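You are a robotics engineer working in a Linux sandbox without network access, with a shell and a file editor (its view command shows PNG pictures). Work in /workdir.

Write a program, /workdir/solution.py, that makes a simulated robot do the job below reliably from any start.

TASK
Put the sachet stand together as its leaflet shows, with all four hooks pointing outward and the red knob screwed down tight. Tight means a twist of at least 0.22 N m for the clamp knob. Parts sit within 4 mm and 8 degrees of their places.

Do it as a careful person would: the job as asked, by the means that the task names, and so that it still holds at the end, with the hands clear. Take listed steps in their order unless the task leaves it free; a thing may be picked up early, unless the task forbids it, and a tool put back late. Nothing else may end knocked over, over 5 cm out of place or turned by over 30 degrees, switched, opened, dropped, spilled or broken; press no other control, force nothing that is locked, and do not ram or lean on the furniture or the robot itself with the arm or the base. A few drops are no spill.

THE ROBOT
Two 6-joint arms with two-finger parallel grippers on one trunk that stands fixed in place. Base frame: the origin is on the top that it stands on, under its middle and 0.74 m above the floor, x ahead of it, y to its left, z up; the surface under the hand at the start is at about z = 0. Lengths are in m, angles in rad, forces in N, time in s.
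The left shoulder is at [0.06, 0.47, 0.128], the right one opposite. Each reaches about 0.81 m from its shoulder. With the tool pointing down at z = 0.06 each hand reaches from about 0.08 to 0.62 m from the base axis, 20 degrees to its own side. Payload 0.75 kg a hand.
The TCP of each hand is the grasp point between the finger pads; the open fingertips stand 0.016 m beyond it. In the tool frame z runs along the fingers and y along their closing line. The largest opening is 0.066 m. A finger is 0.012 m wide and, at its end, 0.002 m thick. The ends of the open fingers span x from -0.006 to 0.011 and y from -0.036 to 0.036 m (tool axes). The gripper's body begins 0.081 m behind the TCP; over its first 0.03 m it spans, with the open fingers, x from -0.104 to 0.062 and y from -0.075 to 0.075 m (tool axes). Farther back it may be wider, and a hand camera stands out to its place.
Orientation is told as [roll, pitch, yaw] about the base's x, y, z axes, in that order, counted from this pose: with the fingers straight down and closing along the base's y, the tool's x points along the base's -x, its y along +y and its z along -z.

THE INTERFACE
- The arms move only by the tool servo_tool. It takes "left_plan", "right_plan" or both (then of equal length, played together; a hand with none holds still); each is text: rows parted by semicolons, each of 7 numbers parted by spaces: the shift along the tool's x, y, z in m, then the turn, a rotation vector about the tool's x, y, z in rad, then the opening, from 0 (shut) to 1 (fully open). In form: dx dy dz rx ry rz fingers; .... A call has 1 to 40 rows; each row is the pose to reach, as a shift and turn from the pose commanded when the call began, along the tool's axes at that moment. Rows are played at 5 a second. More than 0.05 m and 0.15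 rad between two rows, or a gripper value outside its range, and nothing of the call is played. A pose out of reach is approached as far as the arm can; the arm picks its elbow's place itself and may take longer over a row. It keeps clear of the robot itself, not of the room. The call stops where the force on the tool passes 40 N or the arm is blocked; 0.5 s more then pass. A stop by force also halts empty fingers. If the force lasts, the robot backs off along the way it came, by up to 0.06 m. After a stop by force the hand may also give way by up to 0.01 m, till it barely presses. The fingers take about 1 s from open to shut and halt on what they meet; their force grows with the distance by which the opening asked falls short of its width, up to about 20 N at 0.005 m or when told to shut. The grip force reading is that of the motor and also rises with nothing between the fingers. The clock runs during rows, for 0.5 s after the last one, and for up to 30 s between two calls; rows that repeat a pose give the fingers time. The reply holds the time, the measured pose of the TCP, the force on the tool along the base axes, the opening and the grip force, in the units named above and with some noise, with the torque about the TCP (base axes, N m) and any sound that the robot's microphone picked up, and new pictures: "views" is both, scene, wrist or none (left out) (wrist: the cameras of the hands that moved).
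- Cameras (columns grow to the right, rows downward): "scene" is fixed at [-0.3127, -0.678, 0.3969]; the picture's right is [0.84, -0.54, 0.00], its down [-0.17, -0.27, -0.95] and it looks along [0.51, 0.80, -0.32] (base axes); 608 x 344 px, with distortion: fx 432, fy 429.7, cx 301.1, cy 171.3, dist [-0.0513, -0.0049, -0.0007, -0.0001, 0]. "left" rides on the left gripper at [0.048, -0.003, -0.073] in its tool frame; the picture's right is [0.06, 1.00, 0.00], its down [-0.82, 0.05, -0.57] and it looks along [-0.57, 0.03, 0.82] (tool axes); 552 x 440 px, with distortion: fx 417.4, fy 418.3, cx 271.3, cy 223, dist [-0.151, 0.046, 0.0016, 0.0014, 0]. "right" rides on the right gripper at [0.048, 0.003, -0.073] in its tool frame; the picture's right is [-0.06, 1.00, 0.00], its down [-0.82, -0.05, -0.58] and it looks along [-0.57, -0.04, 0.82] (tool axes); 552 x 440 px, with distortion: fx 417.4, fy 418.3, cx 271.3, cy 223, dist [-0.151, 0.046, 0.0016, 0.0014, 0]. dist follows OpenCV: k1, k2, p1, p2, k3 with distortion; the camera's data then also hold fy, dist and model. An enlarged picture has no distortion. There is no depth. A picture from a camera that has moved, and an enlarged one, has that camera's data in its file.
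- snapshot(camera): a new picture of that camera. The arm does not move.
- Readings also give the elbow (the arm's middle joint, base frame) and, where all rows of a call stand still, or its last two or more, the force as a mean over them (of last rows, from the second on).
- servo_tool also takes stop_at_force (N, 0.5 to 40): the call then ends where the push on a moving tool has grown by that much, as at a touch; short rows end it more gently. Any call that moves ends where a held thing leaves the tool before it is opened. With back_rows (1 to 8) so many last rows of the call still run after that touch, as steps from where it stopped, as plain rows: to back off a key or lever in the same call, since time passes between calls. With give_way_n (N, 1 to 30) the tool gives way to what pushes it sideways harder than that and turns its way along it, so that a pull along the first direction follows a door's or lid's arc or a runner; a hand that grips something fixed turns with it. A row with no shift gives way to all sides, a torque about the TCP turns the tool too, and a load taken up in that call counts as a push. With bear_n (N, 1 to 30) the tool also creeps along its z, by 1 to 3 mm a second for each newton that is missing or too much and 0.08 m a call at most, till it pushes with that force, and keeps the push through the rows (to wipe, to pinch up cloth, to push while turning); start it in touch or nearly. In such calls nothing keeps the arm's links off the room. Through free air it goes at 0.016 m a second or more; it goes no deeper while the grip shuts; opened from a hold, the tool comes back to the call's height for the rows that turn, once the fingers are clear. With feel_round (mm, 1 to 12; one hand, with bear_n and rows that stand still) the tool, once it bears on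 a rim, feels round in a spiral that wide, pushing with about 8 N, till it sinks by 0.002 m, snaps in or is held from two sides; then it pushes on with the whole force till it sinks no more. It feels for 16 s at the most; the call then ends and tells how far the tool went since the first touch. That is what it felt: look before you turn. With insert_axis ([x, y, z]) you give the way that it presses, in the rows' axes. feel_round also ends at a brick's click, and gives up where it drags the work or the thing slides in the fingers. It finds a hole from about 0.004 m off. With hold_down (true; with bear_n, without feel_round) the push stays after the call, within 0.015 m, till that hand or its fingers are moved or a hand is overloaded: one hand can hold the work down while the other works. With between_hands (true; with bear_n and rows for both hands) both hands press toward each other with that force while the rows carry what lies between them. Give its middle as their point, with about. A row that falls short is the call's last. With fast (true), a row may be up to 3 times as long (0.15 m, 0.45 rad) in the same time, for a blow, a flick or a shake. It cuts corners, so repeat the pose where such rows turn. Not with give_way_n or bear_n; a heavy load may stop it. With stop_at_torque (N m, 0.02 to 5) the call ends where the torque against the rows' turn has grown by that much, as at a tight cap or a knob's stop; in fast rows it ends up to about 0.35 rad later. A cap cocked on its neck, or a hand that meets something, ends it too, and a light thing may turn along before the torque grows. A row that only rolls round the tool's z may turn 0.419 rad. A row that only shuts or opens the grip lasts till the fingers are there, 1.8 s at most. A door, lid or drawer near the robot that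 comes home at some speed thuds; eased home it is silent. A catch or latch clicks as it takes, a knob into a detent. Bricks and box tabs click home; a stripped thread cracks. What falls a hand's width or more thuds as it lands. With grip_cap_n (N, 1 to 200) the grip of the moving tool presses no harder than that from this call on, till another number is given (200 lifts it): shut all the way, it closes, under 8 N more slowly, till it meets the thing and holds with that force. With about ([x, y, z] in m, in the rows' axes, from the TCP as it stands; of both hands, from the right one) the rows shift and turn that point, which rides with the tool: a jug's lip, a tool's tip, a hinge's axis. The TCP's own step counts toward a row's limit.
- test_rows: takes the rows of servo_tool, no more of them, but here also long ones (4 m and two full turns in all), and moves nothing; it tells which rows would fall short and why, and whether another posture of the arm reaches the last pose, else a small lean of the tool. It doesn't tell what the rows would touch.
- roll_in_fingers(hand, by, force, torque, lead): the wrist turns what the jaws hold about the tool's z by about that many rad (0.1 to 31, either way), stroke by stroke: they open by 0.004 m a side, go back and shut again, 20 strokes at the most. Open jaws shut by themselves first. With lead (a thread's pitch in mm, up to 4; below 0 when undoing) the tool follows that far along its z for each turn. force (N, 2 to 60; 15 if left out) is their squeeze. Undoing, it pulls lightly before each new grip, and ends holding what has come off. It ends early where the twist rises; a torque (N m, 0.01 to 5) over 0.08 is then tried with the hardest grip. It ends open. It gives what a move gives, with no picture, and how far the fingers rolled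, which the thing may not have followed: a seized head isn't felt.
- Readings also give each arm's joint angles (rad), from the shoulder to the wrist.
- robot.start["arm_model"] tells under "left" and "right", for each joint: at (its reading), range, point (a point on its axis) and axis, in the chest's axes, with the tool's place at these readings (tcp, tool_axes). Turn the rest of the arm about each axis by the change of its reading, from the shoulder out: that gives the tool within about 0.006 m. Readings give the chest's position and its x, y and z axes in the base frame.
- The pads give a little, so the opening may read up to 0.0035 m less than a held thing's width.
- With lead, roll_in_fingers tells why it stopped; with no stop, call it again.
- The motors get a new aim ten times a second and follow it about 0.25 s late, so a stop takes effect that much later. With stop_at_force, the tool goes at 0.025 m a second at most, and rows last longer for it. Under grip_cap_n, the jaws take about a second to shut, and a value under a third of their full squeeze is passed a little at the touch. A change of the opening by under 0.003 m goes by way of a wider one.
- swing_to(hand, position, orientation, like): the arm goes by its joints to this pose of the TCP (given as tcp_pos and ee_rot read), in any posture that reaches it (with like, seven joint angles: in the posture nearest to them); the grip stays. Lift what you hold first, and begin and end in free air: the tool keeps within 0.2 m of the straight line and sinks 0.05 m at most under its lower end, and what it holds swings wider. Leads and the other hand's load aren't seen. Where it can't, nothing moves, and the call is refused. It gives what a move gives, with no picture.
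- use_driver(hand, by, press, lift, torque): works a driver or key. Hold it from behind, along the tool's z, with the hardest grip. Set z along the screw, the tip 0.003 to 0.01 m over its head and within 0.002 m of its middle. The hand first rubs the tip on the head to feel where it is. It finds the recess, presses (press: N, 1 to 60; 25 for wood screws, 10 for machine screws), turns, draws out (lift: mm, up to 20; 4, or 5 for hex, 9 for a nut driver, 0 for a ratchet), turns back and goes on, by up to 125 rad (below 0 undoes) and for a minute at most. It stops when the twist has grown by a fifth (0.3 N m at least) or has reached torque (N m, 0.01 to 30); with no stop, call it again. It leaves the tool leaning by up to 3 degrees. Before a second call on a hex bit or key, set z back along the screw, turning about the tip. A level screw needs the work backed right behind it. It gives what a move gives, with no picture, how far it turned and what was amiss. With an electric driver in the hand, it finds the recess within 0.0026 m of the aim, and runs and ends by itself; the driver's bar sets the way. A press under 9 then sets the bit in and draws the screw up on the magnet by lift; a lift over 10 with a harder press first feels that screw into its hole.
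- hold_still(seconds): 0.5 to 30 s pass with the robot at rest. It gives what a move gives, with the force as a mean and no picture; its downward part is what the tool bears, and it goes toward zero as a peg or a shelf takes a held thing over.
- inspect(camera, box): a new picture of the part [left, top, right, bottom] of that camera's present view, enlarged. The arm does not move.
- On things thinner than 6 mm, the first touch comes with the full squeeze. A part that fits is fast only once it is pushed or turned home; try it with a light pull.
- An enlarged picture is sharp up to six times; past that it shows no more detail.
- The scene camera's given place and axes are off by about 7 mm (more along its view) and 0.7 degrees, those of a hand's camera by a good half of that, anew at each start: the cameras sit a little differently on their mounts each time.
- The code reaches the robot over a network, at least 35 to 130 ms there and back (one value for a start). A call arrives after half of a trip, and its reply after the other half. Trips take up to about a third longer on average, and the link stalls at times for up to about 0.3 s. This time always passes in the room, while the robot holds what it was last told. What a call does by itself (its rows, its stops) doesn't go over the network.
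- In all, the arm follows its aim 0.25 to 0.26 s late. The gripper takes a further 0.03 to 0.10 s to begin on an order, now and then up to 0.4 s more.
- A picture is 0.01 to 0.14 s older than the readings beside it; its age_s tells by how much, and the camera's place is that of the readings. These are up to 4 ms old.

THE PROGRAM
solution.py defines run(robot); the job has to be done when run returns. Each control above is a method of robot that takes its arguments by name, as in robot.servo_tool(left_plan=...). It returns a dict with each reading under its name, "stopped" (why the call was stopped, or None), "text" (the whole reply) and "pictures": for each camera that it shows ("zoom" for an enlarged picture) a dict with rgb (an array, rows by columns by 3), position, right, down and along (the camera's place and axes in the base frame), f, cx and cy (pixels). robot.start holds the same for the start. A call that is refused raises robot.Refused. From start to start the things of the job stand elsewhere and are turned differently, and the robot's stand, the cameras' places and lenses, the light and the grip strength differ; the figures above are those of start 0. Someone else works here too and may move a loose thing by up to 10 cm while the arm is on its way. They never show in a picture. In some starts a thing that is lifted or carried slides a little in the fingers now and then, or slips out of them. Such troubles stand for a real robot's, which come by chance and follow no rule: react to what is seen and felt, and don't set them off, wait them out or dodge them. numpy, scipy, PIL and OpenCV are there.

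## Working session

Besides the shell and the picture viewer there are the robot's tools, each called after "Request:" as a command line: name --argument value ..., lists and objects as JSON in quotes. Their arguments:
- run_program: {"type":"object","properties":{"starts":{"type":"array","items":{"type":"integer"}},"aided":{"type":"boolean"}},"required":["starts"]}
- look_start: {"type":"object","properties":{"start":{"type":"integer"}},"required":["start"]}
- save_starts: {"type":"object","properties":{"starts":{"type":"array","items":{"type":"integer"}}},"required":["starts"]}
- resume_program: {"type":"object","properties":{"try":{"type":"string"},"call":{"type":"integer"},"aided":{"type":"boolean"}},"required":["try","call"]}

Start 0 reads:
time_s: 0.0
left_tcp_pos: [0.3328, 0.1215, 0.2277]
left_ee_rot: [0.011, 0.007, -0.002]
left_force: [-0.2, 0.8, -0.3]
left_wrist_torque: [-0.04, -0.01, 0.0]
left_opening: 0.0661
left_finger_force: 0.0
left_joint angles: [0.908, 0.305, 0.0, 1.161, 0.0, 1.688, 0.904]
left_elbow: [0.1489, 0.354, 0.3926]
right_tcp_pos: [0.3139, -0.1653, 0.2702]
right_ee_rot: [-0.007, 0.007, 0.004]
right_force: [0.5, 0.7, 0.1]
right_wrist_torque: [0.0, 0.02, -0.02]
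right_opening: 0.066
right_finger_force: 0.0
right_joint angles: [0.876, 0.148, 0.0, 1.241, 0.002, 1.763, 0.873]
right_elbow: [0.127, -0.3925, 0.415]
chest position: [-0.0, -0.0002, 0.1282]
chest axes: [[1.0, 0.0004, 0.0], [-0.0004, 1.0, 0.0], [0.0, 0.0, 1.0]]
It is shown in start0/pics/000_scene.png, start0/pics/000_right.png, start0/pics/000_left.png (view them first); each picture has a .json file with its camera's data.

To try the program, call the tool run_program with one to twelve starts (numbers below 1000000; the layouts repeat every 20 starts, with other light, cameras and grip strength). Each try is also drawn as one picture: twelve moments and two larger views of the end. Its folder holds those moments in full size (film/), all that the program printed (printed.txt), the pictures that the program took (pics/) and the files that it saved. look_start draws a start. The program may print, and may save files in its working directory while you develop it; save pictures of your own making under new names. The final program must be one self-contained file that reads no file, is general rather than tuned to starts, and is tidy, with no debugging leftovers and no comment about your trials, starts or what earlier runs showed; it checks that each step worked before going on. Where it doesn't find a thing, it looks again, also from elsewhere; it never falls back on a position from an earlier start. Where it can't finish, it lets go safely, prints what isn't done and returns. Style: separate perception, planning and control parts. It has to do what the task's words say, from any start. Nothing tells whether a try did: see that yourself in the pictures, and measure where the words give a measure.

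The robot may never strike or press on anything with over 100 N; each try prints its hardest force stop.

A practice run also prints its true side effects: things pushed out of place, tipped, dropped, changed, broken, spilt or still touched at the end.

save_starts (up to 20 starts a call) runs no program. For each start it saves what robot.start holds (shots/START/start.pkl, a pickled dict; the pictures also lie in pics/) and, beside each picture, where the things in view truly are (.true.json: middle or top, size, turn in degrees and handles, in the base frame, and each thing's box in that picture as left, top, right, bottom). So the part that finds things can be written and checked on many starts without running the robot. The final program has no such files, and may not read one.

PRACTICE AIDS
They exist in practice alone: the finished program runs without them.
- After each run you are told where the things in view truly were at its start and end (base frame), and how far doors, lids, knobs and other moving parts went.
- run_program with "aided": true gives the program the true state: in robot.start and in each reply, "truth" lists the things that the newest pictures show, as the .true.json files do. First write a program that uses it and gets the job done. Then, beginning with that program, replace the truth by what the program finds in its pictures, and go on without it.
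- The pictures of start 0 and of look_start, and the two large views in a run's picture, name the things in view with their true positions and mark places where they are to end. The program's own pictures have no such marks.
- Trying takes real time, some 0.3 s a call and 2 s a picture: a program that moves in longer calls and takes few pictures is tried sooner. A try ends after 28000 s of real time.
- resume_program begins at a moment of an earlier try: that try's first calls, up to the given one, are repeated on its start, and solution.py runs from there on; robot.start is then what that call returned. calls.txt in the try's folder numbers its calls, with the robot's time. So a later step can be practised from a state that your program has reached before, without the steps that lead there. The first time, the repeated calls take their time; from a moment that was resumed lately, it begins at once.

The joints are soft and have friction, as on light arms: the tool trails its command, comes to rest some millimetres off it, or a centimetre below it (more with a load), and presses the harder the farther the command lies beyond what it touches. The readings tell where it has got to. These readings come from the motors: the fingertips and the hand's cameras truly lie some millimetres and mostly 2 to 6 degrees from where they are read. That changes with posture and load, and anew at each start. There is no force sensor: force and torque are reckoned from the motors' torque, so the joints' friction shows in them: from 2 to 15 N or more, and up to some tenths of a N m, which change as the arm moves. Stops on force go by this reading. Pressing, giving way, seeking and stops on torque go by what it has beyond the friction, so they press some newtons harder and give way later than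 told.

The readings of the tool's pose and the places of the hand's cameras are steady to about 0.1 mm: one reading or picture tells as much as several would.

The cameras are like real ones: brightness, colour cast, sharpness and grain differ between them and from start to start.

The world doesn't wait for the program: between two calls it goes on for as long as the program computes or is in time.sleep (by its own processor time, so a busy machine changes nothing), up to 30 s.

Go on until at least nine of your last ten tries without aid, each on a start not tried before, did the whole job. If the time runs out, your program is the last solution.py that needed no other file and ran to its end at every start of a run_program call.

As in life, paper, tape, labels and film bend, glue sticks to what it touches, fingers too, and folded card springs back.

```bash
cd /workdir; ls -laR . | head -50; cat start0/pics/*.json; nproc; free -g; python3 -V; pip list 2>/dev/null
```

```text
.:
total 16
drwxr-xr-x  4 agent agent 4096 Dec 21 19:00 .
drwxr-xr-x 22 root  root  4096 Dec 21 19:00 ..
drwxr-xr-x  2 agent agent 4096 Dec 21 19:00 pics
drwxr-xr-x  3 agent agent 4096 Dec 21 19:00 start0

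./pics:
total 8
drwxr-xr-x 2 agent agent 4096 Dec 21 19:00 .
drwxr-xr-x 4 agent agent 4096 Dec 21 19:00 ..

./start0:
total 12
drwxr-xr-x 3 agent agent 4096 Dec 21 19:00 .
drwxr-xr-x 4 agent agent 4096 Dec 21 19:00 ..
drwxr-xr-x 2 agent agent 4096 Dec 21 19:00 pics

./start0/pics:
total 860
drwxr-xr-x 2 agent agent   4096 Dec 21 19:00 .
drwxr-xr-x 3 agent agent   4096 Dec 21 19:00 ..
-rw-r--r-- 1 agent agent    271 Jan  1  1970 000_left.json
-rw-r--r-- 1 agent agent 283642 Jan  1  1970 000_left.png
-rw-r--r-- 1 agent agent    276 Jan  1  1970 000_right.json
-rw-r--r-- 1 agent agent 279313 Jan  1  1970 000_right.png
-rw-r--r-- 1 agent agent    279 Jan  1  1970 000_scene.json
-rw-r--r-- 1 agent agent 290695 Jan  1  1970 000_scene.png
{"position": [0.2862, 0.1183, 0.3], "right": [-0.0575, 0.9983, 0.0117], "down": [0.8212, 0.0407, 0.5691], "along": [0.5677, 0.0423, -0.8222], "f": 417.4, "cx": 271.3, "cy": 223.0, "fy": 418.3, "dist": [-0.151, 0.046, 0.0016, 0.0014, 0], "model": "radial", "age_s": 0.052}{"position": [0.2661, -0.1611, 0.3436], "right": [0.0571, 0.9983, -0.0074], "down": [0.821, -0.0428, 0.5693], "along": [0.5681, -0.0386, -0.8221], "f": 417.4, "cx": 271.3, "cy": 223.0, "fy": 418.3, "dist": [-0.151, 0.046, 0.0016, 0.0014, 0], "model": "radial", "age_s": 0.025}{"position": [-0.3127, -0.678, 0.3969], "right": [0.8424, -0.5389, 0.0], "down": [-0.1726, -0.2697, -0.9473], "along": [0.5105, 0.798, -0.3202], "f": 432.0, "cx": 301.1, "cy": 171.3, "fy": 429.7, "dist": [-0.0513, -0.0049, -0.0007, -0.0001, 0], "model": "radial", "age_s": 0.039}2
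               total        used        free      shared  buff/cache   available
Mem:               3           0           3           0           0           3
Swap:              0           0           0
Python 3.13.15
```

View /workdir/start0/pics/000_scene.png

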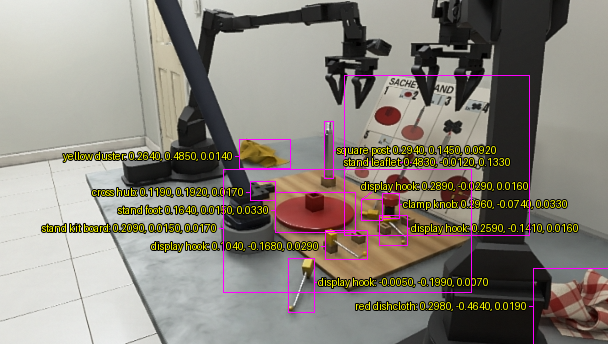

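View /workdir/start0/pics/000_right.png

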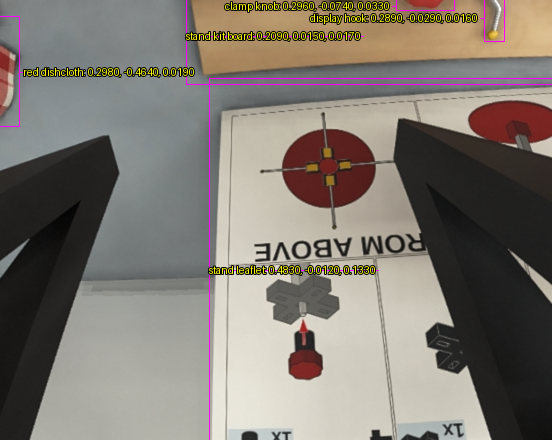

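View /workdir/start0/pics/000_left.png

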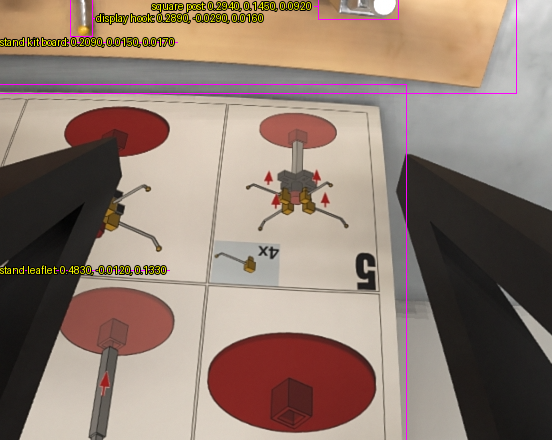

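Request:
save_starts --starts '[0,1,2,3,4,5,6,7,8,9,10,11,12,13,14,15,16,17,18,19]'

```text
shots/0: start.pkl, pics/000_scene.true.json, pics/000_right.true.json, pics/000_left.true.json
shots/1: start.pkl, pics/000_scene.true.json, pics/000_right.true.json, pics/000_left.true.json
shots/2: start.pkl, pics/000_scene.true.json, pics/000_right.true.json, pics/000_left.true.json
shots/3: start.pkl, pics/000_scene.true.json, pics/000_right.true.json, pics/000_left.true.json
shots/4: start.pkl, pics/000_scene.true.json, pics/000_right.true.json, pics/000_left.true.json
shots/5: start.pkl, pics/000_scene.true.json, pics/000_right.true.json, pics/000_left.true.json
shots/6: start.pkl, pics/000_scene.true.json, pics/000_right.true.json, pics/000_left.true.json
shots/7: start.pkl, pics/000_scene.true.json, pics/000_right.true.json, pics/000_left.true.json
shots/8: start.pkl, pics/000_scene.true.json, pics/000_right.true.json, pics/000_left.true.json
shots/9: start.pkl, pics/000_scene.true.json, pics/000_right.true.json, pics/000_left.true.json
shots/10: start.pkl, pics/000_scene.true.json, pics/000_right.true.json, pics/000_left.true.json
shots/11: start.pkl, pics/000_scene.true.json, pics/000_right.true.json, pics/000_left.true.json
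shots/12: start.pkl, pics/000_scene.true.json, pics/000_right.true.json, pics/000_left.true.json
shots/13: start.pkl, pics/000_scene.true.json, pics/000_right.true.json, pics/000_left.true.json
shots/14: start.pkl, pics/000_scene.true.json, pics/000_right.true.json, pics/000_left.true.json
shots/15: start.pkl, pics/000_scene.true.json, pics/000_right.true.json, pics/000_left.true.json
shots/16: start.pkl, pics/000_scene.true.json, pics/000_right.true.json, pics/000_left.true.json
shots/17: start.pkl, pics/000_scene.true.json, pics/000_right.true.json, pics/000_left.true.json
shots/18: start.pkl, pics/000_scene.true.json, pics/000_right.true.json, pics/000_left.true.json
shots/19: start.pkl, pics/000_scene.true.json, pics/000_right.true.json, pics/000_left.true.json
```

Request:
look_start --start 1

```text
time_s: 0.0
left_tcp_pos: [0.3528, 0.0366, 0.226]
left_ee_rot: [0.012, 0.009, -0.002]
left_force: [0.5, -1.9, 1.6]
left_wrist_torque: [0.08, 0.04, 0.02]
left_opening: 0.0659
left_finger_force: 0.1
left_joint angles: [0.977, 0.791, 0.0, 0.337, 0.0, 2.03, 0.974]
left_elbow: [0.2029, 0.2548, 0.2935]
right_tcp_pos: [0.3091, -0.2826, 0.3238]
right_ee_rot: [-0.007, 0.007, 0.0]
right_force: [0.2, 0.4, -0.1]
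right_wrist_torque: [0.0, -0.03, 0.01]
right_opening: 0.0663
right_finger_force: 0.0
right_joint angles: [0.646, -0.105, 0.0, 1.368, 0.0, 1.888, 0.644]
right_elbow: [0.0799, -0.4533, 0.432]
chest position: [-0.0001, 0.0001, 0.1279]
chest axes: [[1.0, 0.0, 0.0], [0.0, 1.0, 0.0], [0.0, 0.0, 1.0]]
pictures: runs/002_start1/pics/000_scene.png, runs/002_start1/pics/000_right.png, runs/002_start1/pics/000_left.png
```

View /workdir/runs/002_start1/pics/000_scene.png

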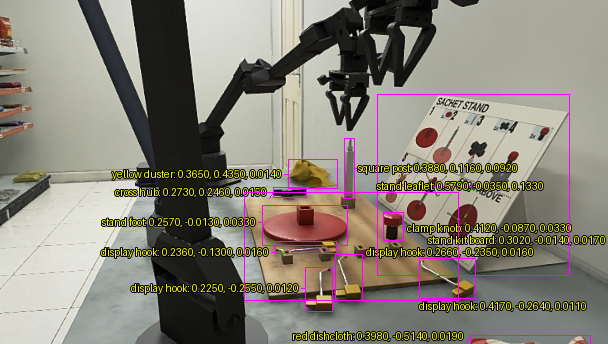

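```bash
cd /workdir; mkdir -p dev tmp; python3 -c "
import pickle,json,numpy as np
from PIL import Image,ImageDraw
for part in range(2):
  W=Image.new('RGB',(608*3,344*4))
  for j in range(10):
    i=part*10+j
    d=pickle.load(open(f'shots/{i}/start.pkl','rb'))
    im=Image.fromarray(d['pictures']['scene']['rgb']); ImageDraw.Draw(im).text((5,5),str(i),fill='red')
    W.paste(im,((j%3)*608,(j//3)*344))
  W.save(f'tmp/m{part}.png')
for i in range(20):
    d=pickle.load(open(f'shots/{i}/start.pkl','rb'))
    p=d['pictures']['scene']
    print(i,'cam',p['position'],p['along'],p['f'],'L',d['left_tcp_pos'],'R',d['right_tcp_pos'], d['arm_model']['left']['point'][0], d['chest position'])
    t=json.load(open(f'shots/{i}/pics/000_scene.true.json'))
    for th in t['things']:
        print('    ',th['name'],th['centre'],th.get('size'),th.get('yaw'),th.get('tilt'),th.get('foot_top_z'))
"
```

```text
0 cam [-0.3127 -0.678   0.3969] [ 0.5105  0.798  -0.3202] 432.0 L [0.3328, 0.1215, 0.2277] R [0.3139, -0.1653, 0.2702] [0.06, 0.47, -0.048] [-0.0, -0.0002, 0.1282]
     stand foot [0.164, 0.015, 0.033] [0.17, 0.17, 0.048] -90.0 0 [0.009, 0.057]
     square post [0.294, 0.145, 0.092] [0.016, 0.016, 0.165] -90.0 0 [0.009, 0.174]
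     cross hub [0.119, 0.192, 0.017] [0.082, 0.082, 0.016] 177.0 0 [0.009, 0.025]
     display hook [0.104, -0.168, 0.029] [0.103, 0.014, 0.037] -90.0 0 [0.01, 0.047]
     display hook [-0.005, -0.199, 0.007] [0.103, 0.014, 0.037] -139.0 16 [-0.025, 0.04]
     display hook [0.259, -0.141, 0.016] [0.103, 0.014, 0.037] -107.0 90 [0.009, 0.023]
     display hook [0.289, -0.029, 0.016] [0.103, 0.014, 0.037] 40.0 90 [0.009, 0.023]
     clamp knob [0.296, -0.074, 0.033] [0.035, 0.035, 0.047] -74.0 0 [0.009, 0.056]
     stand leaflet [0.483, -0.012, 0.133] [0.42, 0.193, 0.265] -89.0 0 [0.0, 0.265]
     stand kit board [0.209, 0.015, 0.017] [0.5, 0.3, 0.034] -90.0 0 [0.0, 0.034]
     red dishcloth [0.298, -0.464, 0.019] None None None None
     yellow duster [0.264, 0.485, 0.014] None None None None
1 cam [ 0.0772 -0.844   0.331 ] [ 0.2091  0.9519 -0.2239] 446.2 L [0.3528, 0.0366, 0.226] R [0.3091, -0.2826, 0.3238] [0.06, 0.47, -0.048] [-0.0001, 0.0001, 0.1279]
     stand foot [0.257, -0.013, 0.033] [0.17, 0.17, 0.048] -90.0 0 [0.009, 0.057]
     square post [0.388, 0.116, 0.092] [0.016, 0.016, 0.165] -90.0 0 [0.009, 0.174]
     cross hub [0.273, 0.246, 0.015] [0.082, 0.082, 0.016] 66.0 10 [-0.002, 0.033]
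     display hook [0.266, -0.235, 0.016] [0.103, 0.014, 0.037] 86.0 90 [0.0, 0.033]
     display hook [0.417, -0.264, 0.011] [0.103, 0.014, 0.037] 113.0 90 [0.0, 0.022]
     display hook [0.236, -0.13, 0.016] [0.103, 0.014, 0.037] -178.0 90 [0.009, 0.023]
     display hook [0.225, -0.255, 0.012] [0.103, 0.014, 0.037] 78.0 90 [0.0, 0.023]
     clamp knob [0.412, -0.087, 0.033] [0.035, 0.035, 0.047] 61.0 0 [0.009, 0.056]
     stand kit board [0.302, -0.014, 0.017] [0.5, 0.3, 0.034] -90.0 0 [0.0, 0.034]
     stand leaflet [0.579, -0.035, 0.133] [0.42, 0.193, 0.265] -90.0 0 [0.0, 0.265]
     red dishcloth [0.398, -0.514, 0.019] None None None None
     yellow duster [0.365, 0.435, 0.014] None None None None
2 cam [-0.3329 -0.5506  0.4418] [ 0.6567  0.656  -0.372 ] 437.3 L [0.351, 0.0508, 0.2275] R [0.2905, -0.2028, 0.2748] [0.06, 0.47, -0.048] [-0.0001, 0.0, 0.1281]
     stand foot [0.201, -0.018, 0.033] [0.17, 0.17, 0.048] -45.0 0 [0.009, 0.057]
     square post [0.389, 0.099, 0.092] [0.016, 0.016, 0.165] -89.0 0 [0.009, 0.174]
     cross hub [0.22, 0.173, 0.017] [0.082, 0.082, 0.016] -51.0 0 [0.009, 0.025]
     display hook [0.179, -0.241, 0.012] [0.103, 0.014, 0.037] 11.0 10 [-0.015, 0.039]
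     display hook [0.173, -0.197, 0.016] [0.103, 0.014, 0.037] 158.0 90 [0.009, 0.023]
     display hook [0.337, -0.259, 0.016] [0.103, 0.014, 0.037] 174.0 90 [0.009, 0.023]
     display hook [0.377, -0.215, 0.016] [0.103, 0.014, 0.037] -7.0 90 [0.009, 0.023]
     clamp knob [0.383, 0.217, 0.033] [0.035, 0.035, 0.047] -25.0 0 [0.009, 0.056]
     stand kit board [0.307, -0.033, 0.017] [0.5, 0.3, 0.034] -89.0 0 [0.0, 0.034]
     stand leaflet [0.577, -0.009, 0.133] [0.42, 0.193, 0.265] -90.0 0 [0.0, 0.265]
     red dishcloth [0.398, -0.514, 0.019] None None None None
     yellow duster [0.365, 0.435, 0.014] None None None None
3 cam [-0.2546  0.6309  0.3414] [ 0.5147 -0.8243 -0.2357] 446.2 L [0.3333, 0.1194, 0.227] R [0.3141, -0.163, 0.2283] [0.06, 0.47, -0.048] [0.0, 0.0, 0.1278]
     stand foot [0.264, -0.035, 0.033] [0.17, 0.17, 0.048] -90.0 0 [0.009, 0.057]
     square post [0.394, 0.095, 0.092] [0.016, 0.016, 0.165] -90.0 0 [0.009, 0.174]
     cross hub [0.197, 0.169, 0.017] [0.082, 0.082, 0.016] -162.0 0 [0.009, 0.025]
     display hook [0.213, -0.283, 0.011] [0.103, 0.014, 0.037] 104.0 90 [0.0, 0.023]
     display hook [0.127, -0.142, 0.007] [0.103, 0.014, 0.037] 84.0 16 [-0.025, 0.04]
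     display hook [0.369, -0.265, 0.016] [0.103, 0.014, 0.037] -60.0 90 [0.009, 0.023]
     display hook [0.406, -0.05, 0.016] [0.103, 0.014, 0.037] 17.0 90 [0.009, 0.023]
     clamp knob [0.409, 0.001, 0.033] [0.035, 0.035, 0.047] 175.0 0 [0.009, 0.056]
     stand kit board [0.309, -0.035, 0.017] [0.5, 0.3, 0.034] -90.0 0 [0.0, 0.034]
     stand leaflet [0.585, -0.017, 0.133] [0.42, 0.193, 0.265] -89.0 0 [0.0, 0.265]
     yellow duster [0.364, 0.435, 0.014] None None None None
     red dishcloth [0.398, -0.514, 0.019] None None None None
4 cam [-0.2705  0.6104  0.4005] [ 0.5262 -0.7909 -0.3125] 446.2 L [0.3318, 0.124, 0.2282] R [0.3634, -0.208, 0.229] [0.06, 0.47, -0.048] [-0.0, 0.0001, 0.1281]
     stand foot [0.264, -0.035, 0.033] [0.17, 0.17, 0.048] -90.0 0 [0.009, 0.057]
     square post [0.394, 0.095, 0.092] [0.016, 0.016, 0.165] -90.0 0 [0.009, 0.174]
     cross hub [0.182, 0.174, 0.017] [0.082, 0.082, 0.016] -75.0 0 [0.009, 0.025]
     display hook [0.325, -0.151, 0.016] [0.103, 0.014, 0.037] -163.0 90 [0.009, 0.023]
     display hook [0.084, -0.174, 0.007] [0.103, 0.014, 0.037] 178.0 16 [-0.025, 0.04]
     display hook [0.345, -0.279, 0.016] [0.103, 0.014, 0.037] -167.0 90 [0.009, 0.023]
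     display hook [0.375, -0.069, 0.016] [0.103, 0.014, 0.037] -96.0 90 [0.009, 0.023]
     clamp knob [0.431, -0.134, 0.033] [0.035, 0.035, 0.047] 74.0 0 [0.009, 0.056]
     stand kit board [0.309, -0.035, 0.017] [0.5, 0.3, 0.034] -90.0 0 [0.0, 0.034]
     stand leaflet [0.575, -0.048, 0.133] [0.42, 0.193, 0.265] -91.0 0 [0.0, 0.265]
     red dishcloth [0.398, -0.514, 0.019] None None None None
     yellow duster [0.365, 0.435, 0.014] None None None None
5 cam [-0.2511  0.5841  0.4541] [ 0.4703 -0.7896 -0.3943] 424.2 L [0.289, 0.0257, 0.2266] R [0.2707, -0.2289, 0.3167] [0.06, 0.47, -0.048] [-0.0002, -0.0002, 0.128]
     stand foot [0.212, -0.058, 0.033] [0.17, 0.17, 0.048] -90.0 0 [0.009, 0.057]
     square post [0.343, 0.071, 0.092] [0.016, 0.016, 0.165] -90.0 0 [0.009, 0.174]
     cross hub [0.197, 0.099, 0.017] [0.082, 0.082, 0.016] 110.0 0 [0.009, 0.025]
     display hook [0.251, -0.284, 0.016] [0.103, 0.014, 0.037] -168.0 90 [0.009, 0.023]
     display hook [0.371, 0.004, 0.016] [0.103, 0.014, 0.037] -114.0 90 [0.009, 0.023]
     display hook [0.183, -0.193, 0.016] [0.103, 0.014, 0.037] 107.0 90 [0.009, 0.023]
     display hook [0.105, -0.267, 0.016] [0.103, 0.014, 0.037] 117.0 90 [0.009, 0.023]
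     clamp knob [0.024, 0.146, 0.024] [0.035, 0.035, 0.047] -151.0 180 [0.0, 0.047]
     stand kit board [0.257, -0.059, 0.017] [0.5, 0.3, 0.034] -90.0 0 [0.0, 0.034]
     stand leaflet [0.526, -0.023, 0.133] [0.42, 0.193, 0.265] -90.0 0 [0.0, 0.265]
     red dishcloth [0.348, -0.514, 0.019] None None None None
6 cam [-0.3144  0.56    0.5065] [ 0.5985 -0.6884 -0.4097] 446.2 L [0.3333, 0.1205, 0.2274] R [0.3221, -0.1468, 0.2283] [0.06, 0.47, -0.048] [-0.0001, -0.0, 0.128]
     stand foot [0.314, 0.015, 0.033] [0.17, 0.17, 0.048] -90.0 0 [0.009, 0.057]
     square post [0.444, 0.145, 0.092] [0.016, 0.016, 0.165] -90.0 0 [0.009, 0.174]
     cross hub [0.316, 0.233, 0.017] [0.082, 0.082, 0.016] -105.0 0 [0.009, 0.025]
     display hook [0.418, -0.097, 0.016] [0.103, 0.014, 0.037] -174.0 90 [0.009, 0.023]
     display hook [0.437, -0.199, 0.016] [0.103, 0.014, 0.037] -145.0 90 [0.009, 0.023]
     display hook [0.439, 0.055, 0.016] [0.103, 0.014, 0.037] -59.0 90 [0.009, 0.023]
     display hook [0.161, -0.218, 0.007] [0.103, 0.014, 0.037] -112.0 16 [-0.025, 0.04]
     clamp knob [0.492, 0.134, 0.033] [0.035, 0.035, 0.047] 20.0 0 [0.009, 0.056]
     stand kit board [0.359, 0.015, 0.017] [0.5, 0.3, 0.034] -90.0 0 [0.0, 0.034]
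     stand leaflet [0.629, 0.015, 0.133] [0.42, 0.193, 0.265] -90.0 0 [0.0, 0.265]
     red dishcloth [0.448, -0.464, 0.019] None None None None
     yellow duster [0.415, 0.485, 0.014] None None None None
7 cam [-0.2972 -0.6358  0.4826] [ 0.5991  0.6908 -0.4049] 446.2 L [0.3395, 0.1019, 0.2284] R [0.3078, -0.1758, 0.2796] [0.06, 0.47, -0.048] [-0.0, -0.0, 0.1279]
     stand foot [0.215, -0.003, 0.033] [0.17, 0.17, 0.048] -54.0 0 [0.009, 0.057]
     square post [0.394, 0.095, 0.092] [0.016, 0.016, 0.165] -90.0 0 [0.009, 0.174]
     cross hub [0.269, 0.186, 0.017] [0.082, 0.082, 0.016] 52.0 0 [0.009, 0.025]
     display hook [0.214, -0.265, 0.014] [0.103, 0.014, 0.037] 81.0 90 [0.0, 0.027]
     display hook [0.435, -0.159, 0.016] [0.103, 0.014, 0.037] 82.0 90 [0.009, 0.023]
     display hook [0.339, -0.244, 0.016] [0.103, 0.014, 0.037] -104.0 90 [0.009, 0.023]
     display hook [0.158, -0.262, 0.01] [0.103, 0.014, 0.037] -82.0 101 [-0.002, 0.021]
     clamp knob [0.417, 0.279, 0.024] [0.035, 0.035, 0.047] -97.0 180 [0.0, 0.047]
     stand kit board [0.309, -0.035, 0.017] [0.5, 0.3, 0.034] -90.0 0 [0.0, 0.034]
     stand leaflet [0.579, -0.035, 0.133] [0.42, 0.193, 0.265] -90.0 0 [0.0, 0.265]
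     yellow duster [0.365, 0.435, 0.014] None None None None
     red dishcloth [0.398, -0.514, 0.019] None None None None
8 cam [-0.418  0.505  0.498] [ 0.6759 -0.6024 -0.4245] 441.3 L [0.3419, 0.0932, 0.2656] R [0.3474, -0.2332, 0.2303] [0.06, 0.47, -0.048] [0.0001, -0.0001, 0.1279]
     stand foot [0.204, -0.033, 0.033] [0.17, 0.17, 0.048] 109.0 0 [0.009, 0.057]
     square post [0.294, 0.095, 0.092] [0.016, 0.016, 0.165] -90.0 0 [0.009, 0.174]
     cross hub [0.126, 0.217, 0.017] [0.082, 0.082, 0.016] -124.0 13 [-0.004, 0.037]
     display hook [0.126, -0.269, 0.014] [0.103, 0.014, 0.037] 113.0 90 [0.0, 0.027]
     display hook [0.236, -0.236, 0.016] [0.103, 0.014, 0.037] 20.0 90 [0.009, 0.023]
     display hook [0.038, -0.18, 0.007] [0.103, 0.014, 0.037] -79.0 16 [-0.025, 0.04]
     display hook [0.361, -0.112, 0.016] [0.103, 0.014, 0.037] -91.0 90 [0.009, 0.023]
     clamp knob [0.29, 0.276, 0.024] [0.035, 0.035, 0.047] -54.0 0 [0.0, 0.047]
     stand leaflet [0.479, -0.035, 0.133] [0.42, 0.193, 0.265] -90.0 0 [0.0, 0.265]
     stand kit board [0.209, -0.035, 0.017] [0.5, 0.3, 0.034] -90.0 0 [0.0, 0.034]
     red dishcloth [0.298, -0.514, 0.019] None None None None
     yellow duster [0.265, 0.435, 0.014] None None None None
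9 cam [-0.285   0.5414  0.4847] [ 0.6212 -0.6714 -0.4042] 446.2 L [0.3388, 0.1046, 0.2275] R [0.3253, -0.1405, 0.2273] [0.06, 0.47, -0.048] [-0.0, -0.0, 0.128]
     stand foot [0.255, -0.056, 0.033] [0.17, 0.17, 0.048] -91.0 0 [0.009, 0.057]
     square post [0.386, 0.073, 0.092] [0.016, 0.016, 0.165] -91.0 0 [0.009, 0.174]
     cross hub [0.282, 0.232, 0.013] [0.082, 0.082, 0.016] 88.0 7 [0.0, 0.025]
     display hook [0.223, -0.222, 0.016] [0.103, 0.014, 0.037] -95.0 90 [0.009, 0.023]
     display hook [0.337, 0.095, 0.016] [0.103, 0.014, 0.037] -127.0 90 [0.009, 0.023]
     display hook [0.437, -0.002, 0.016] [0.103, 0.014, 0.037] -22.0 90 [0.009, 0.023]
     display hook [0.373, -0.311, 0.011] [0.103, 0.014, 0.037] 138.0 90 [0.0, 0.022]
     clamp knob [0.431, 0.055, 0.033] [0.035, 0.035, 0.047] -35.0 0 [0.009, 0.056]
     stand kit board [0.3, -0.056, 0.017] [0.5, 0.3, 0.034] -91.0 0 [0.0, 0.034]
     stand leaflet [0.569, -0.059, 0.133] [0.42, 0.193, 0.265] -91.0 0 [0.0, 0.265]
     yellow duster [0.365, 0.435, 0.014] None None None None
     red dishcloth [0.398, -0.514, 0.019] None None None None
10 cam [-0.3472 -0.6116  0.4242] [ 0.6279  0.6986 -0.3429] 441.6 L [0.3442, 0.0852, 0.2286] R [0.3573, -0.2178, 0.2295] [0.06, 0.47, -0.048] [-0.0001, 0.0, 0.128]
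     stand foot [0.269, -0.068, 0.033] [0.17, 0.17, 0.048] 0.0 0 [0.009, 0.057]
     square post [0.394, 0.095, 0.092] [0.016, 0.016, 0.165] -90.0 0 [0.009, 0.174]
     cross hub [0.22, 0.195, 0.017] [0.082, 0.082, 0.016] 81.0 0 [0.009, 0.025]
     display hook [0.271, -0.259, 0.016] [0.103, 0.014, 0.037] -111.0 90 [0.009, 0.023]
     display hook [0.091, -0.211, 0.007] [0.103, 0.014, 0.037] -129.0 16 [-0.025, 0.04]
     display hook [0.334, -0.218, 0.029] [0.103, 0.014, 0.037] -90.0 0 [0.01, 0.047]
     display hook [0.439, -0.136, 0.019] [0.103, 0.014, 0.037] -135.0 83 [0.004, 0.035]
     clamp knob [0.428, 0.201, 0.033] [0.035, 0.035, 0.047] 100.0 0 [0.009, 0.056]
     stand kit board [0.309, -0.035, 0.017] [0.5, 0.3, 0.034] -90.0 0 [0.0, 0.034]
     stand leaflet [0.579, -0.035, 0.133] [0.42, 0.193, 0.265] -90.0 0 [0.0, 0.265]
     red dishcloth [0.398, -0.514, 0.019] None None None None
     yellow duster [0.365, 0.435, 0.014] None None None None
11 cam [-0.2915 -0.5921  0.4517] [ 0.6     0.7064 -0.3756] 446.2 L [0.3503, 0.0562, 0.227] R [0.2943, -0.1961, 0.2745] [0.06, 0.47, -0.048] [-0.0001, 0.0, 0.128]
     stand foot [0.263, -0.033, 0.033] [0.17, 0.17, 0.048] -90.0 0 [0.009, 0.057]
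     square post [0.393, 0.097, 0.092] [0.016, 0.016, 0.165] -90.0 0 [0.009, 0.174]
     cross hub [0.233, 0.235, 0.014] [0.082, 0.082, 0.016] 152.0 9 [-0.002, 0.031]
     display hook [0.305, 0.129, 0.016] [0.103, 0.014, 0.037] -147.0 90 [0.009, 0.023]
     display hook [0.417, -0.181, 0.016] [0.103, 0.014, 0.037] -99.0 90 [0.009, 0.023]
     display hook [0.31, -0.253, 0.016] [0.103, 0.014, 0.037] -84.0 90 [0.009, 0.023]
     display hook [0.193, -0.246, 0.016] [0.103, 0.014, 0.037] 114.0 90 [0.009, 0.023]
     clamp knob [0.426, -0.043, 0.033] [0.035, 0.035, 0.047] 98.0 0 [0.009, 0.056]
     stand kit board [0.308, -0.033, 0.017] [0.5, 0.3, 0.034] -90.0 0 [0.0, 0.034]
     stand leaflet [0.579, -0.035, 0.133] [0.42, 0.193, 0.265] -90.0 0 [0.0, 0.265]
     red dishcloth [0.398, -0.514, 0.019] None None None None
     yellow duster [0.365, 0.435, 0.014] None None None None
12 cam [-0.2973 -0.6228  0.4745] [ 0.6005  0.7097 -0.3685] 446.2 L [0.3367, 0.1113, 0.227] R [0.3521, -0.226, 0.2293] [0.06, 0.47, -0.048] [-0.0, 0.0001, 0.128]
     stand foot [0.264, -0.035, 0.033] [0.17, 0.17, 0.048] -90.0 0 [0.009, 0.057]
     square post [0.394, 0.095, 0.092] [0.016, 0.016, 0.165] -90.0 0 [0.009, 0.174]
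     cross hub [0.272, 0.185, 0.017] [0.082, 0.082, 0.016] -155.0 0 [0.009, 0.025]
     display hook [0.282, -0.239, 0.016] [0.103, 0.014, 0.037] -165.0 90 [0.009, 0.023]
     display hook [0.129, -0.128, 0.007] [0.103, 0.014, 0.037] 98.0 16 [-0.025, 0.04]
     display hook [0.373, -0.213, 0.016] [0.103, 0.014, 0.037] 128.0 90 [0.009, 0.023]
     display hook [0.387, -0.036, 0.016] [0.103, 0.014, 0.037] 55.0 90 [0.009, 0.023]
     clamp knob [0.45, 0.115, 0.033] [0.035, 0.035, 0.047] -175.0 0 [0.009, 0.056]
     stand kit board [0.309, -0.035, 0.017] [0.5, 0.3, 0.034] -90.0 0 [0.0, 0.034]
     stand leaflet [0.579, -0.035, 0.133] [0.42, 0.193, 0.265] -90.0 0 [0.0, 0.265]
     red dishcloth [0.398, -0.514, 0.019] None None None None
     yellow duster [0.365, 0.435, 0.014] None None None None
13 cam [-0.2933  0.5758  0.4369] [ 0.4916 -0.7882 -0.3701] 431.4 L [0.2881, 0.0366, 0.2653] R [0.2905, -0.3012, 0.3208] [0.06, 0.47, -0.048] [0.0001, 0.0001, 0.1279]
     stand foot [0.214, -0.035, 0.033] [0.17, 0.17, 0.048] -90.0 0 [0.009, 0.057]
     square post [0.344, 0.095, 0.092] [0.016, 0.016, 0.165] -90.0 0 [0.009, 0.174]
     cross hub [0.138, 0.155, 0.017] [0.082, 0.082, 0.016] -157.0 0 [0.009, 0.025]
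     display hook [0.139, -0.28, 0.011] [0.103, 0.014, 0.037] 80.0 90 [0.0, 0.023]
     display hook [0.05, -0.165, 0.007] [0.103, 0.014, 0.037] 119.0 16 [-0.025, 0.04]
     display hook [0.4, -0.057, 0.016] [0.103, 0.014, 0.037] -34.0 90 [0.009, 0.023]
     display hook [0.349, -0.218, 0.029] [0.103, 0.014, 0.037] -90.0 0 [0.01, 0.047]
     clamp knob [0.371, 0.14, 0.033] [0.035, 0.035, 0.047] 106.0 0 [0.009, 0.056]
     stand kit board [0.259, -0.035, 0.017] [0.5, 0.3, 0.034] -90.0 0 [0.0, 0.034]
     stand leaflet [0.529, -0.035, 0.133] [0.42, 0.193, 0.265] -90.0 0 [0.0, 0.265]
     red dishcloth [0.348, -0.514, 0.019] None None None None
14 cam [-0.4067 -0.5698  0.5172] [ 0.6495  0.6358 -0.417 ] 446.2 L [0.3357, 0.1144, 0.2677] R [0.3086, -0.1739, 0.2893] [0.06, 0.47, -0.048] [0.0, 0.0001, 0.1279]
     stand foot [0.214, 0.015, 0.033] [0.17, 0.17, 0.048] -90.0 0 [0.009, 0.057]
     square post [0.344, 0.145, 0.092] [0.016, 0.016, 0.165] -90.0 0 [0.009, 0.174]
     cross hub [0.201, 0.247, 0.017] [0.082, 0.082, 0.016] -153.0 0 [0.009, 0.025]
     display hook [0.297, -0.194, 0.016] [0.103, 0.014, 0.037] -59.0 90 [0.009, 0.023]
     display hook [0.4, -0.202, 0.016] [0.103, 0.014, 0.037] -45.0 90 [0.009, 0.023]
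     display hook [0.335, -0.009, 0.016] [0.103, 0.014, 0.037] 98.0 90 [0.009, 0.023]
     display hook [0.11, -0.199, 0.016] [0.103, 0.014, 0.037] -103.0 90 [0.009, 0.023]
     clamp knob [0.294, 0.187, 0.033] [0.035, 0.035, 0.047] 6.0 0 [0.009, 0.056]
     stand leaflet [0.529, 0.015, 0.133] [0.42, 0.193, 0.265] -90.0 0 [0.0, 0.265]
     stand kit board [0.259, 0.015, 0.017] [0.5, 0.3, 0.034] -90.0 0 [0.0, 0.034]
     red dishcloth [0.348, -0.464, 0.019] None None None None
15 cam [-0.2969 -0.6612  0.4382] [ 0.4825  0.8046 -0.3461] 446.2 L [0.3328, 0.1218, 0.2281] R [0.2844, -0.2108, 0.3034] [0.06, 0.47, -0.048] [0.0001, -0.0, 0.1281]
     stand foot [0.164, 0.015, 0.033] [0.17, 0.17, 0.048] -90.0 0 [0.009, 0.057]
     square post [0.294, 0.145, 0.092] [0.016, 0.016, 0.165] -90.0 0 [0.009, 0.174]
     cross hub [0.098, 0.277, 0.015] [0.082, 0.082, 0.016] 82.0 10 [-0.001, 0.031]
     display hook [0.065, -0.162, 0.012] [0.103, 0.014, 0.037] -34.0 10 [-0.015, 0.039]
     display hook [0.157, -0.223, 0.012] [0.103, 0.014, 0.037] 98.0 90 [0.0, 0.025]
     display hook [0.223, -0.172, 0.016] [0.103, 0.014, 0.037] -17.0 90 [0.009, 0.023]
     display hook [0.302, -0.216, 0.016] [0.103, 0.014, 0.037] -91.0 90 [0.009, 0.023]
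     clamp knob [0.181, 0.35, 0.024] [0.035, 0.035, 0.047] -54.0 180 [0.0, 0.047]
     stand leaflet [0.478, -0.021, 0.133] [0.42, 0.193, 0.265] -91.0 0 [0.0, 0.265]
     stand kit board [0.209, 0.015, 0.017] [0.5, 0.3, 0.034] -90.0 0 [0.0, 0.034]
     red dishcloth [0.298, -0.464, 0.019] None None None None
     yellow duster [0.264, 0.485, 0.014] None None None None
16 cam [-0.2585  0.5901  0.4115] [ 0.5167 -0.7842 -0.3437] 426.5 L [0.3503, 0.0556, 0.2275] R [0.3525, -0.2259, 0.2502] [0.06, 0.47, -0.048] [-0.0001, -0.0001, 0.128]
     stand foot [0.19, -0.018, 0.033] [0.17, 0.17, 0.048] -58.0 0 [0.009, 0.057]
     square post [0.394, 0.095, 0.092] [0.016, 0.016, 0.165] -90.0 0 [0.009, 0.174]
     cross hub [0.16, 0.18, 0.017] [0.082, 0.082, 0.016] 103.0 0 [0.009, 0.025]
     display hook [0.199, -0.279, 0.016] [0.103, 0.014, 0.037] -26.0 90 [0.009, 0.023]
     display hook [0.095, -0.236, 0.007] [0.103, 0.014, 0.037] -145.0 16 [-0.025, 0.04]
     display hook [0.372, -0.239, 0.016] [0.103, 0.014, 0.037] 95.0 90 [0.009, 0.023]
     display hook [0.399, -0.218, 0.029] [0.103, 0.014, 0.037] -90.0 0 [0.01, 0.047]
     clamp knob [0.296, 0.166, 0.033] [0.035, 0.035, 0.047] -79.0 0 [0.009, 0.056]
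     stand kit board [0.309, -0.035, 0.017] [0.5, 0.3, 0.034] -90.0 0 [0.0, 0.034]
     stand leaflet [0.579, -0.056, 0.133] [0.42, 0.193, 0.265] -91.0 0 [0.0, 0.265]
     red dishcloth [0.398, -0.514, 0.019] None None None None
     yellow duster [0.365, 0.435, 0.014] None None None None
17 cam [-0.4248 -0.6158  0.4747] [ 0.6081  0.6913 -0.3902] 446.2 L [0.3464, 0.0773, 0.2266] R [0.3147, -0.1621, 0.2281] [0.06, 0.47, -0.048] [-0.0002, 0.0, 0.1282]
     stand foot [0.164, -0.035, 0.033] [0.17, 0.17, 0.048] -90.0 0 [0.009, 0.057]
     square post [0.294, 0.095, 0.092] [0.016, 0.016, 0.165] -90.0 0 [0.009, 0.174]
     cross hub [0.148, 0.239, 0.014] [0.082, 0.082, 0.016] 51.0 8 [-0.003, 0.03]
     display hook [0.07, -0.247, 0.013] [0.103, 0.014, 0.037] -60.0 98 [0.0, 0.025]
     display hook [0.003, -0.192, 0.007] [0.103, 0.014, 0.037] -92.0 16 [-0.025, 0.04]
     display hook [0.23, -0.246, 0.016] [0.103, 0.014, 0.037] 81.0 90 [0.009, 0.023]
     display hook [0.323, -0.118, 0.016] [0.103, 0.014, 0.037] 98.0 90 [0.009, 0.023]
     clamp knob [0.308, 0.025, 0.033] [0.035, 0.035, 0.047] 168.0 0 [0.009, 0.056]
     stand leaflet [0.475, -0.05, 0.133] [0.42, 0.193, 0.265] -91.0 0 [0.0, 0.265]
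     stand kit board [0.209, -0.035, 0.017] [0.5, 0.3, 0.034] -90.0 0 [0.0, 0.034]
     red dishcloth [0.298, -0.514, 0.019] None None None None
     yellow duster [0.264, 0.435, 0.014] None None None None
18 cam [-0.2226 -0.654   0.408 ] [ 0.4864  0.811  -0.3252] 444.0 L [0.3394, 0.1015, 0.227] R [0.3649, -0.2641, 0.2559] [0.06, 0.47, -0.048] [0.0001, 0.0001, 0.128]
     stand foot [0.214, 0.015, 0.033] [0.17, 0.17, 0.048] -90.0 0 [0.009, 0.057]
     square post [0.344, 0.145, 0.092] [0.016, 0.016, 0.165] -90.0 0 [0.009, 0.174]
     cross hub [0.216, 0.261, 0.017] [0.082, 0.082, 0.016] -36.0 0 [0.009, 0.025]
     display hook [0.112, -0.173, 0.012] [0.103, 0.014, 0.037] 27.0 10 [-0.015, 0.039]
     display hook [0.221, -0.236, 0.011] [0.103, 0.014, 0.037] 57.0 90 [0.0, 0.021]
     display hook [0.372, -0.089, 0.016] [0.103, 0.014, 0.037] 97.0 90 [0.009, 0.023]
     display hook [0.32, -0.208, 0.016] [0.103, 0.014, 0.037] 1.0 90 [0.009, 0.023]
     clamp knob [0.349, 0.191, 0.033] [0.035, 0.035, 0.047] 96.0 0 [0.009, 0.056]
     stand leaflet [0.536, 0.032, 0.133] [0.42, 0.193, 0.265] -91.0 0 [0.0, 0.265]
     stand kit board [0.259, 0.015, 0.017] [0.5, 0.3, 0.034] -90.0 0 [0.0, 0.034]
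     red dishcloth [0.348, -0.464, 0.019] None None None None
     yellow duster [0.315, 0.485, 0.014] None None None None
19 cam [-0.301   0.5558  0.4665] [ 0.6075 -0.7126 -0.3511] 446.2 L [0.2768, 0.0878, 0.277] R [0.3606, -0.2127, 0.2289] [0.06, 0.47, -0.048] [0.0002, 0.0002, 0.1281]
     stand foot [0.301, -0.004, 0.033] [0.17, 0.17, 0.048] -92.0 0 [0.009, 0.057]
     square post [0.436, 0.121, 0.092] [0.016, 0.016, 0.165] -92.0 0 [0.009, 0.174]
     cross hub [0.383, 0.202, 0.017] [0.082, 0.082, 0.016] 71.0 0 [0.009, 0.025]
     display hook [0.236, -0.238, 0.013] [0.103, 0.014, 0.037] 83.0 90 [0.0, 0.025]
     display hook [0.13, -0.242, 0.007] [0.103, 0.014, 0.037] -133.0 16 [-0.025, 0.04]
     display hook [0.304, -0.168, 0.016] [0.103, 0.014, 0.037] -169.0 16 [-0.016, 0.049]
     display hook [0.413, -0.064, 0.016] [0.103, 0.014, 0.037] 59.0 90 [0.009, 0.023]
     clamp knob [0.477, 0.114, 0.033] [0.035, 0.035, 0.047] 3.0 0 [0.009, 0.056]
     stand kit board [0.346, -0.006, 0.017] [0.5, 0.3, 0.034] -92.0 0 [0.0, 0.034]
     red dishcloth [0.448, -0.464, 0.019] None None None None
     stand leaflet [0.629, 0.015, 0.133] [0.42, 0.193, 0.265] -90.0 0 [0.0, 0.265]
```

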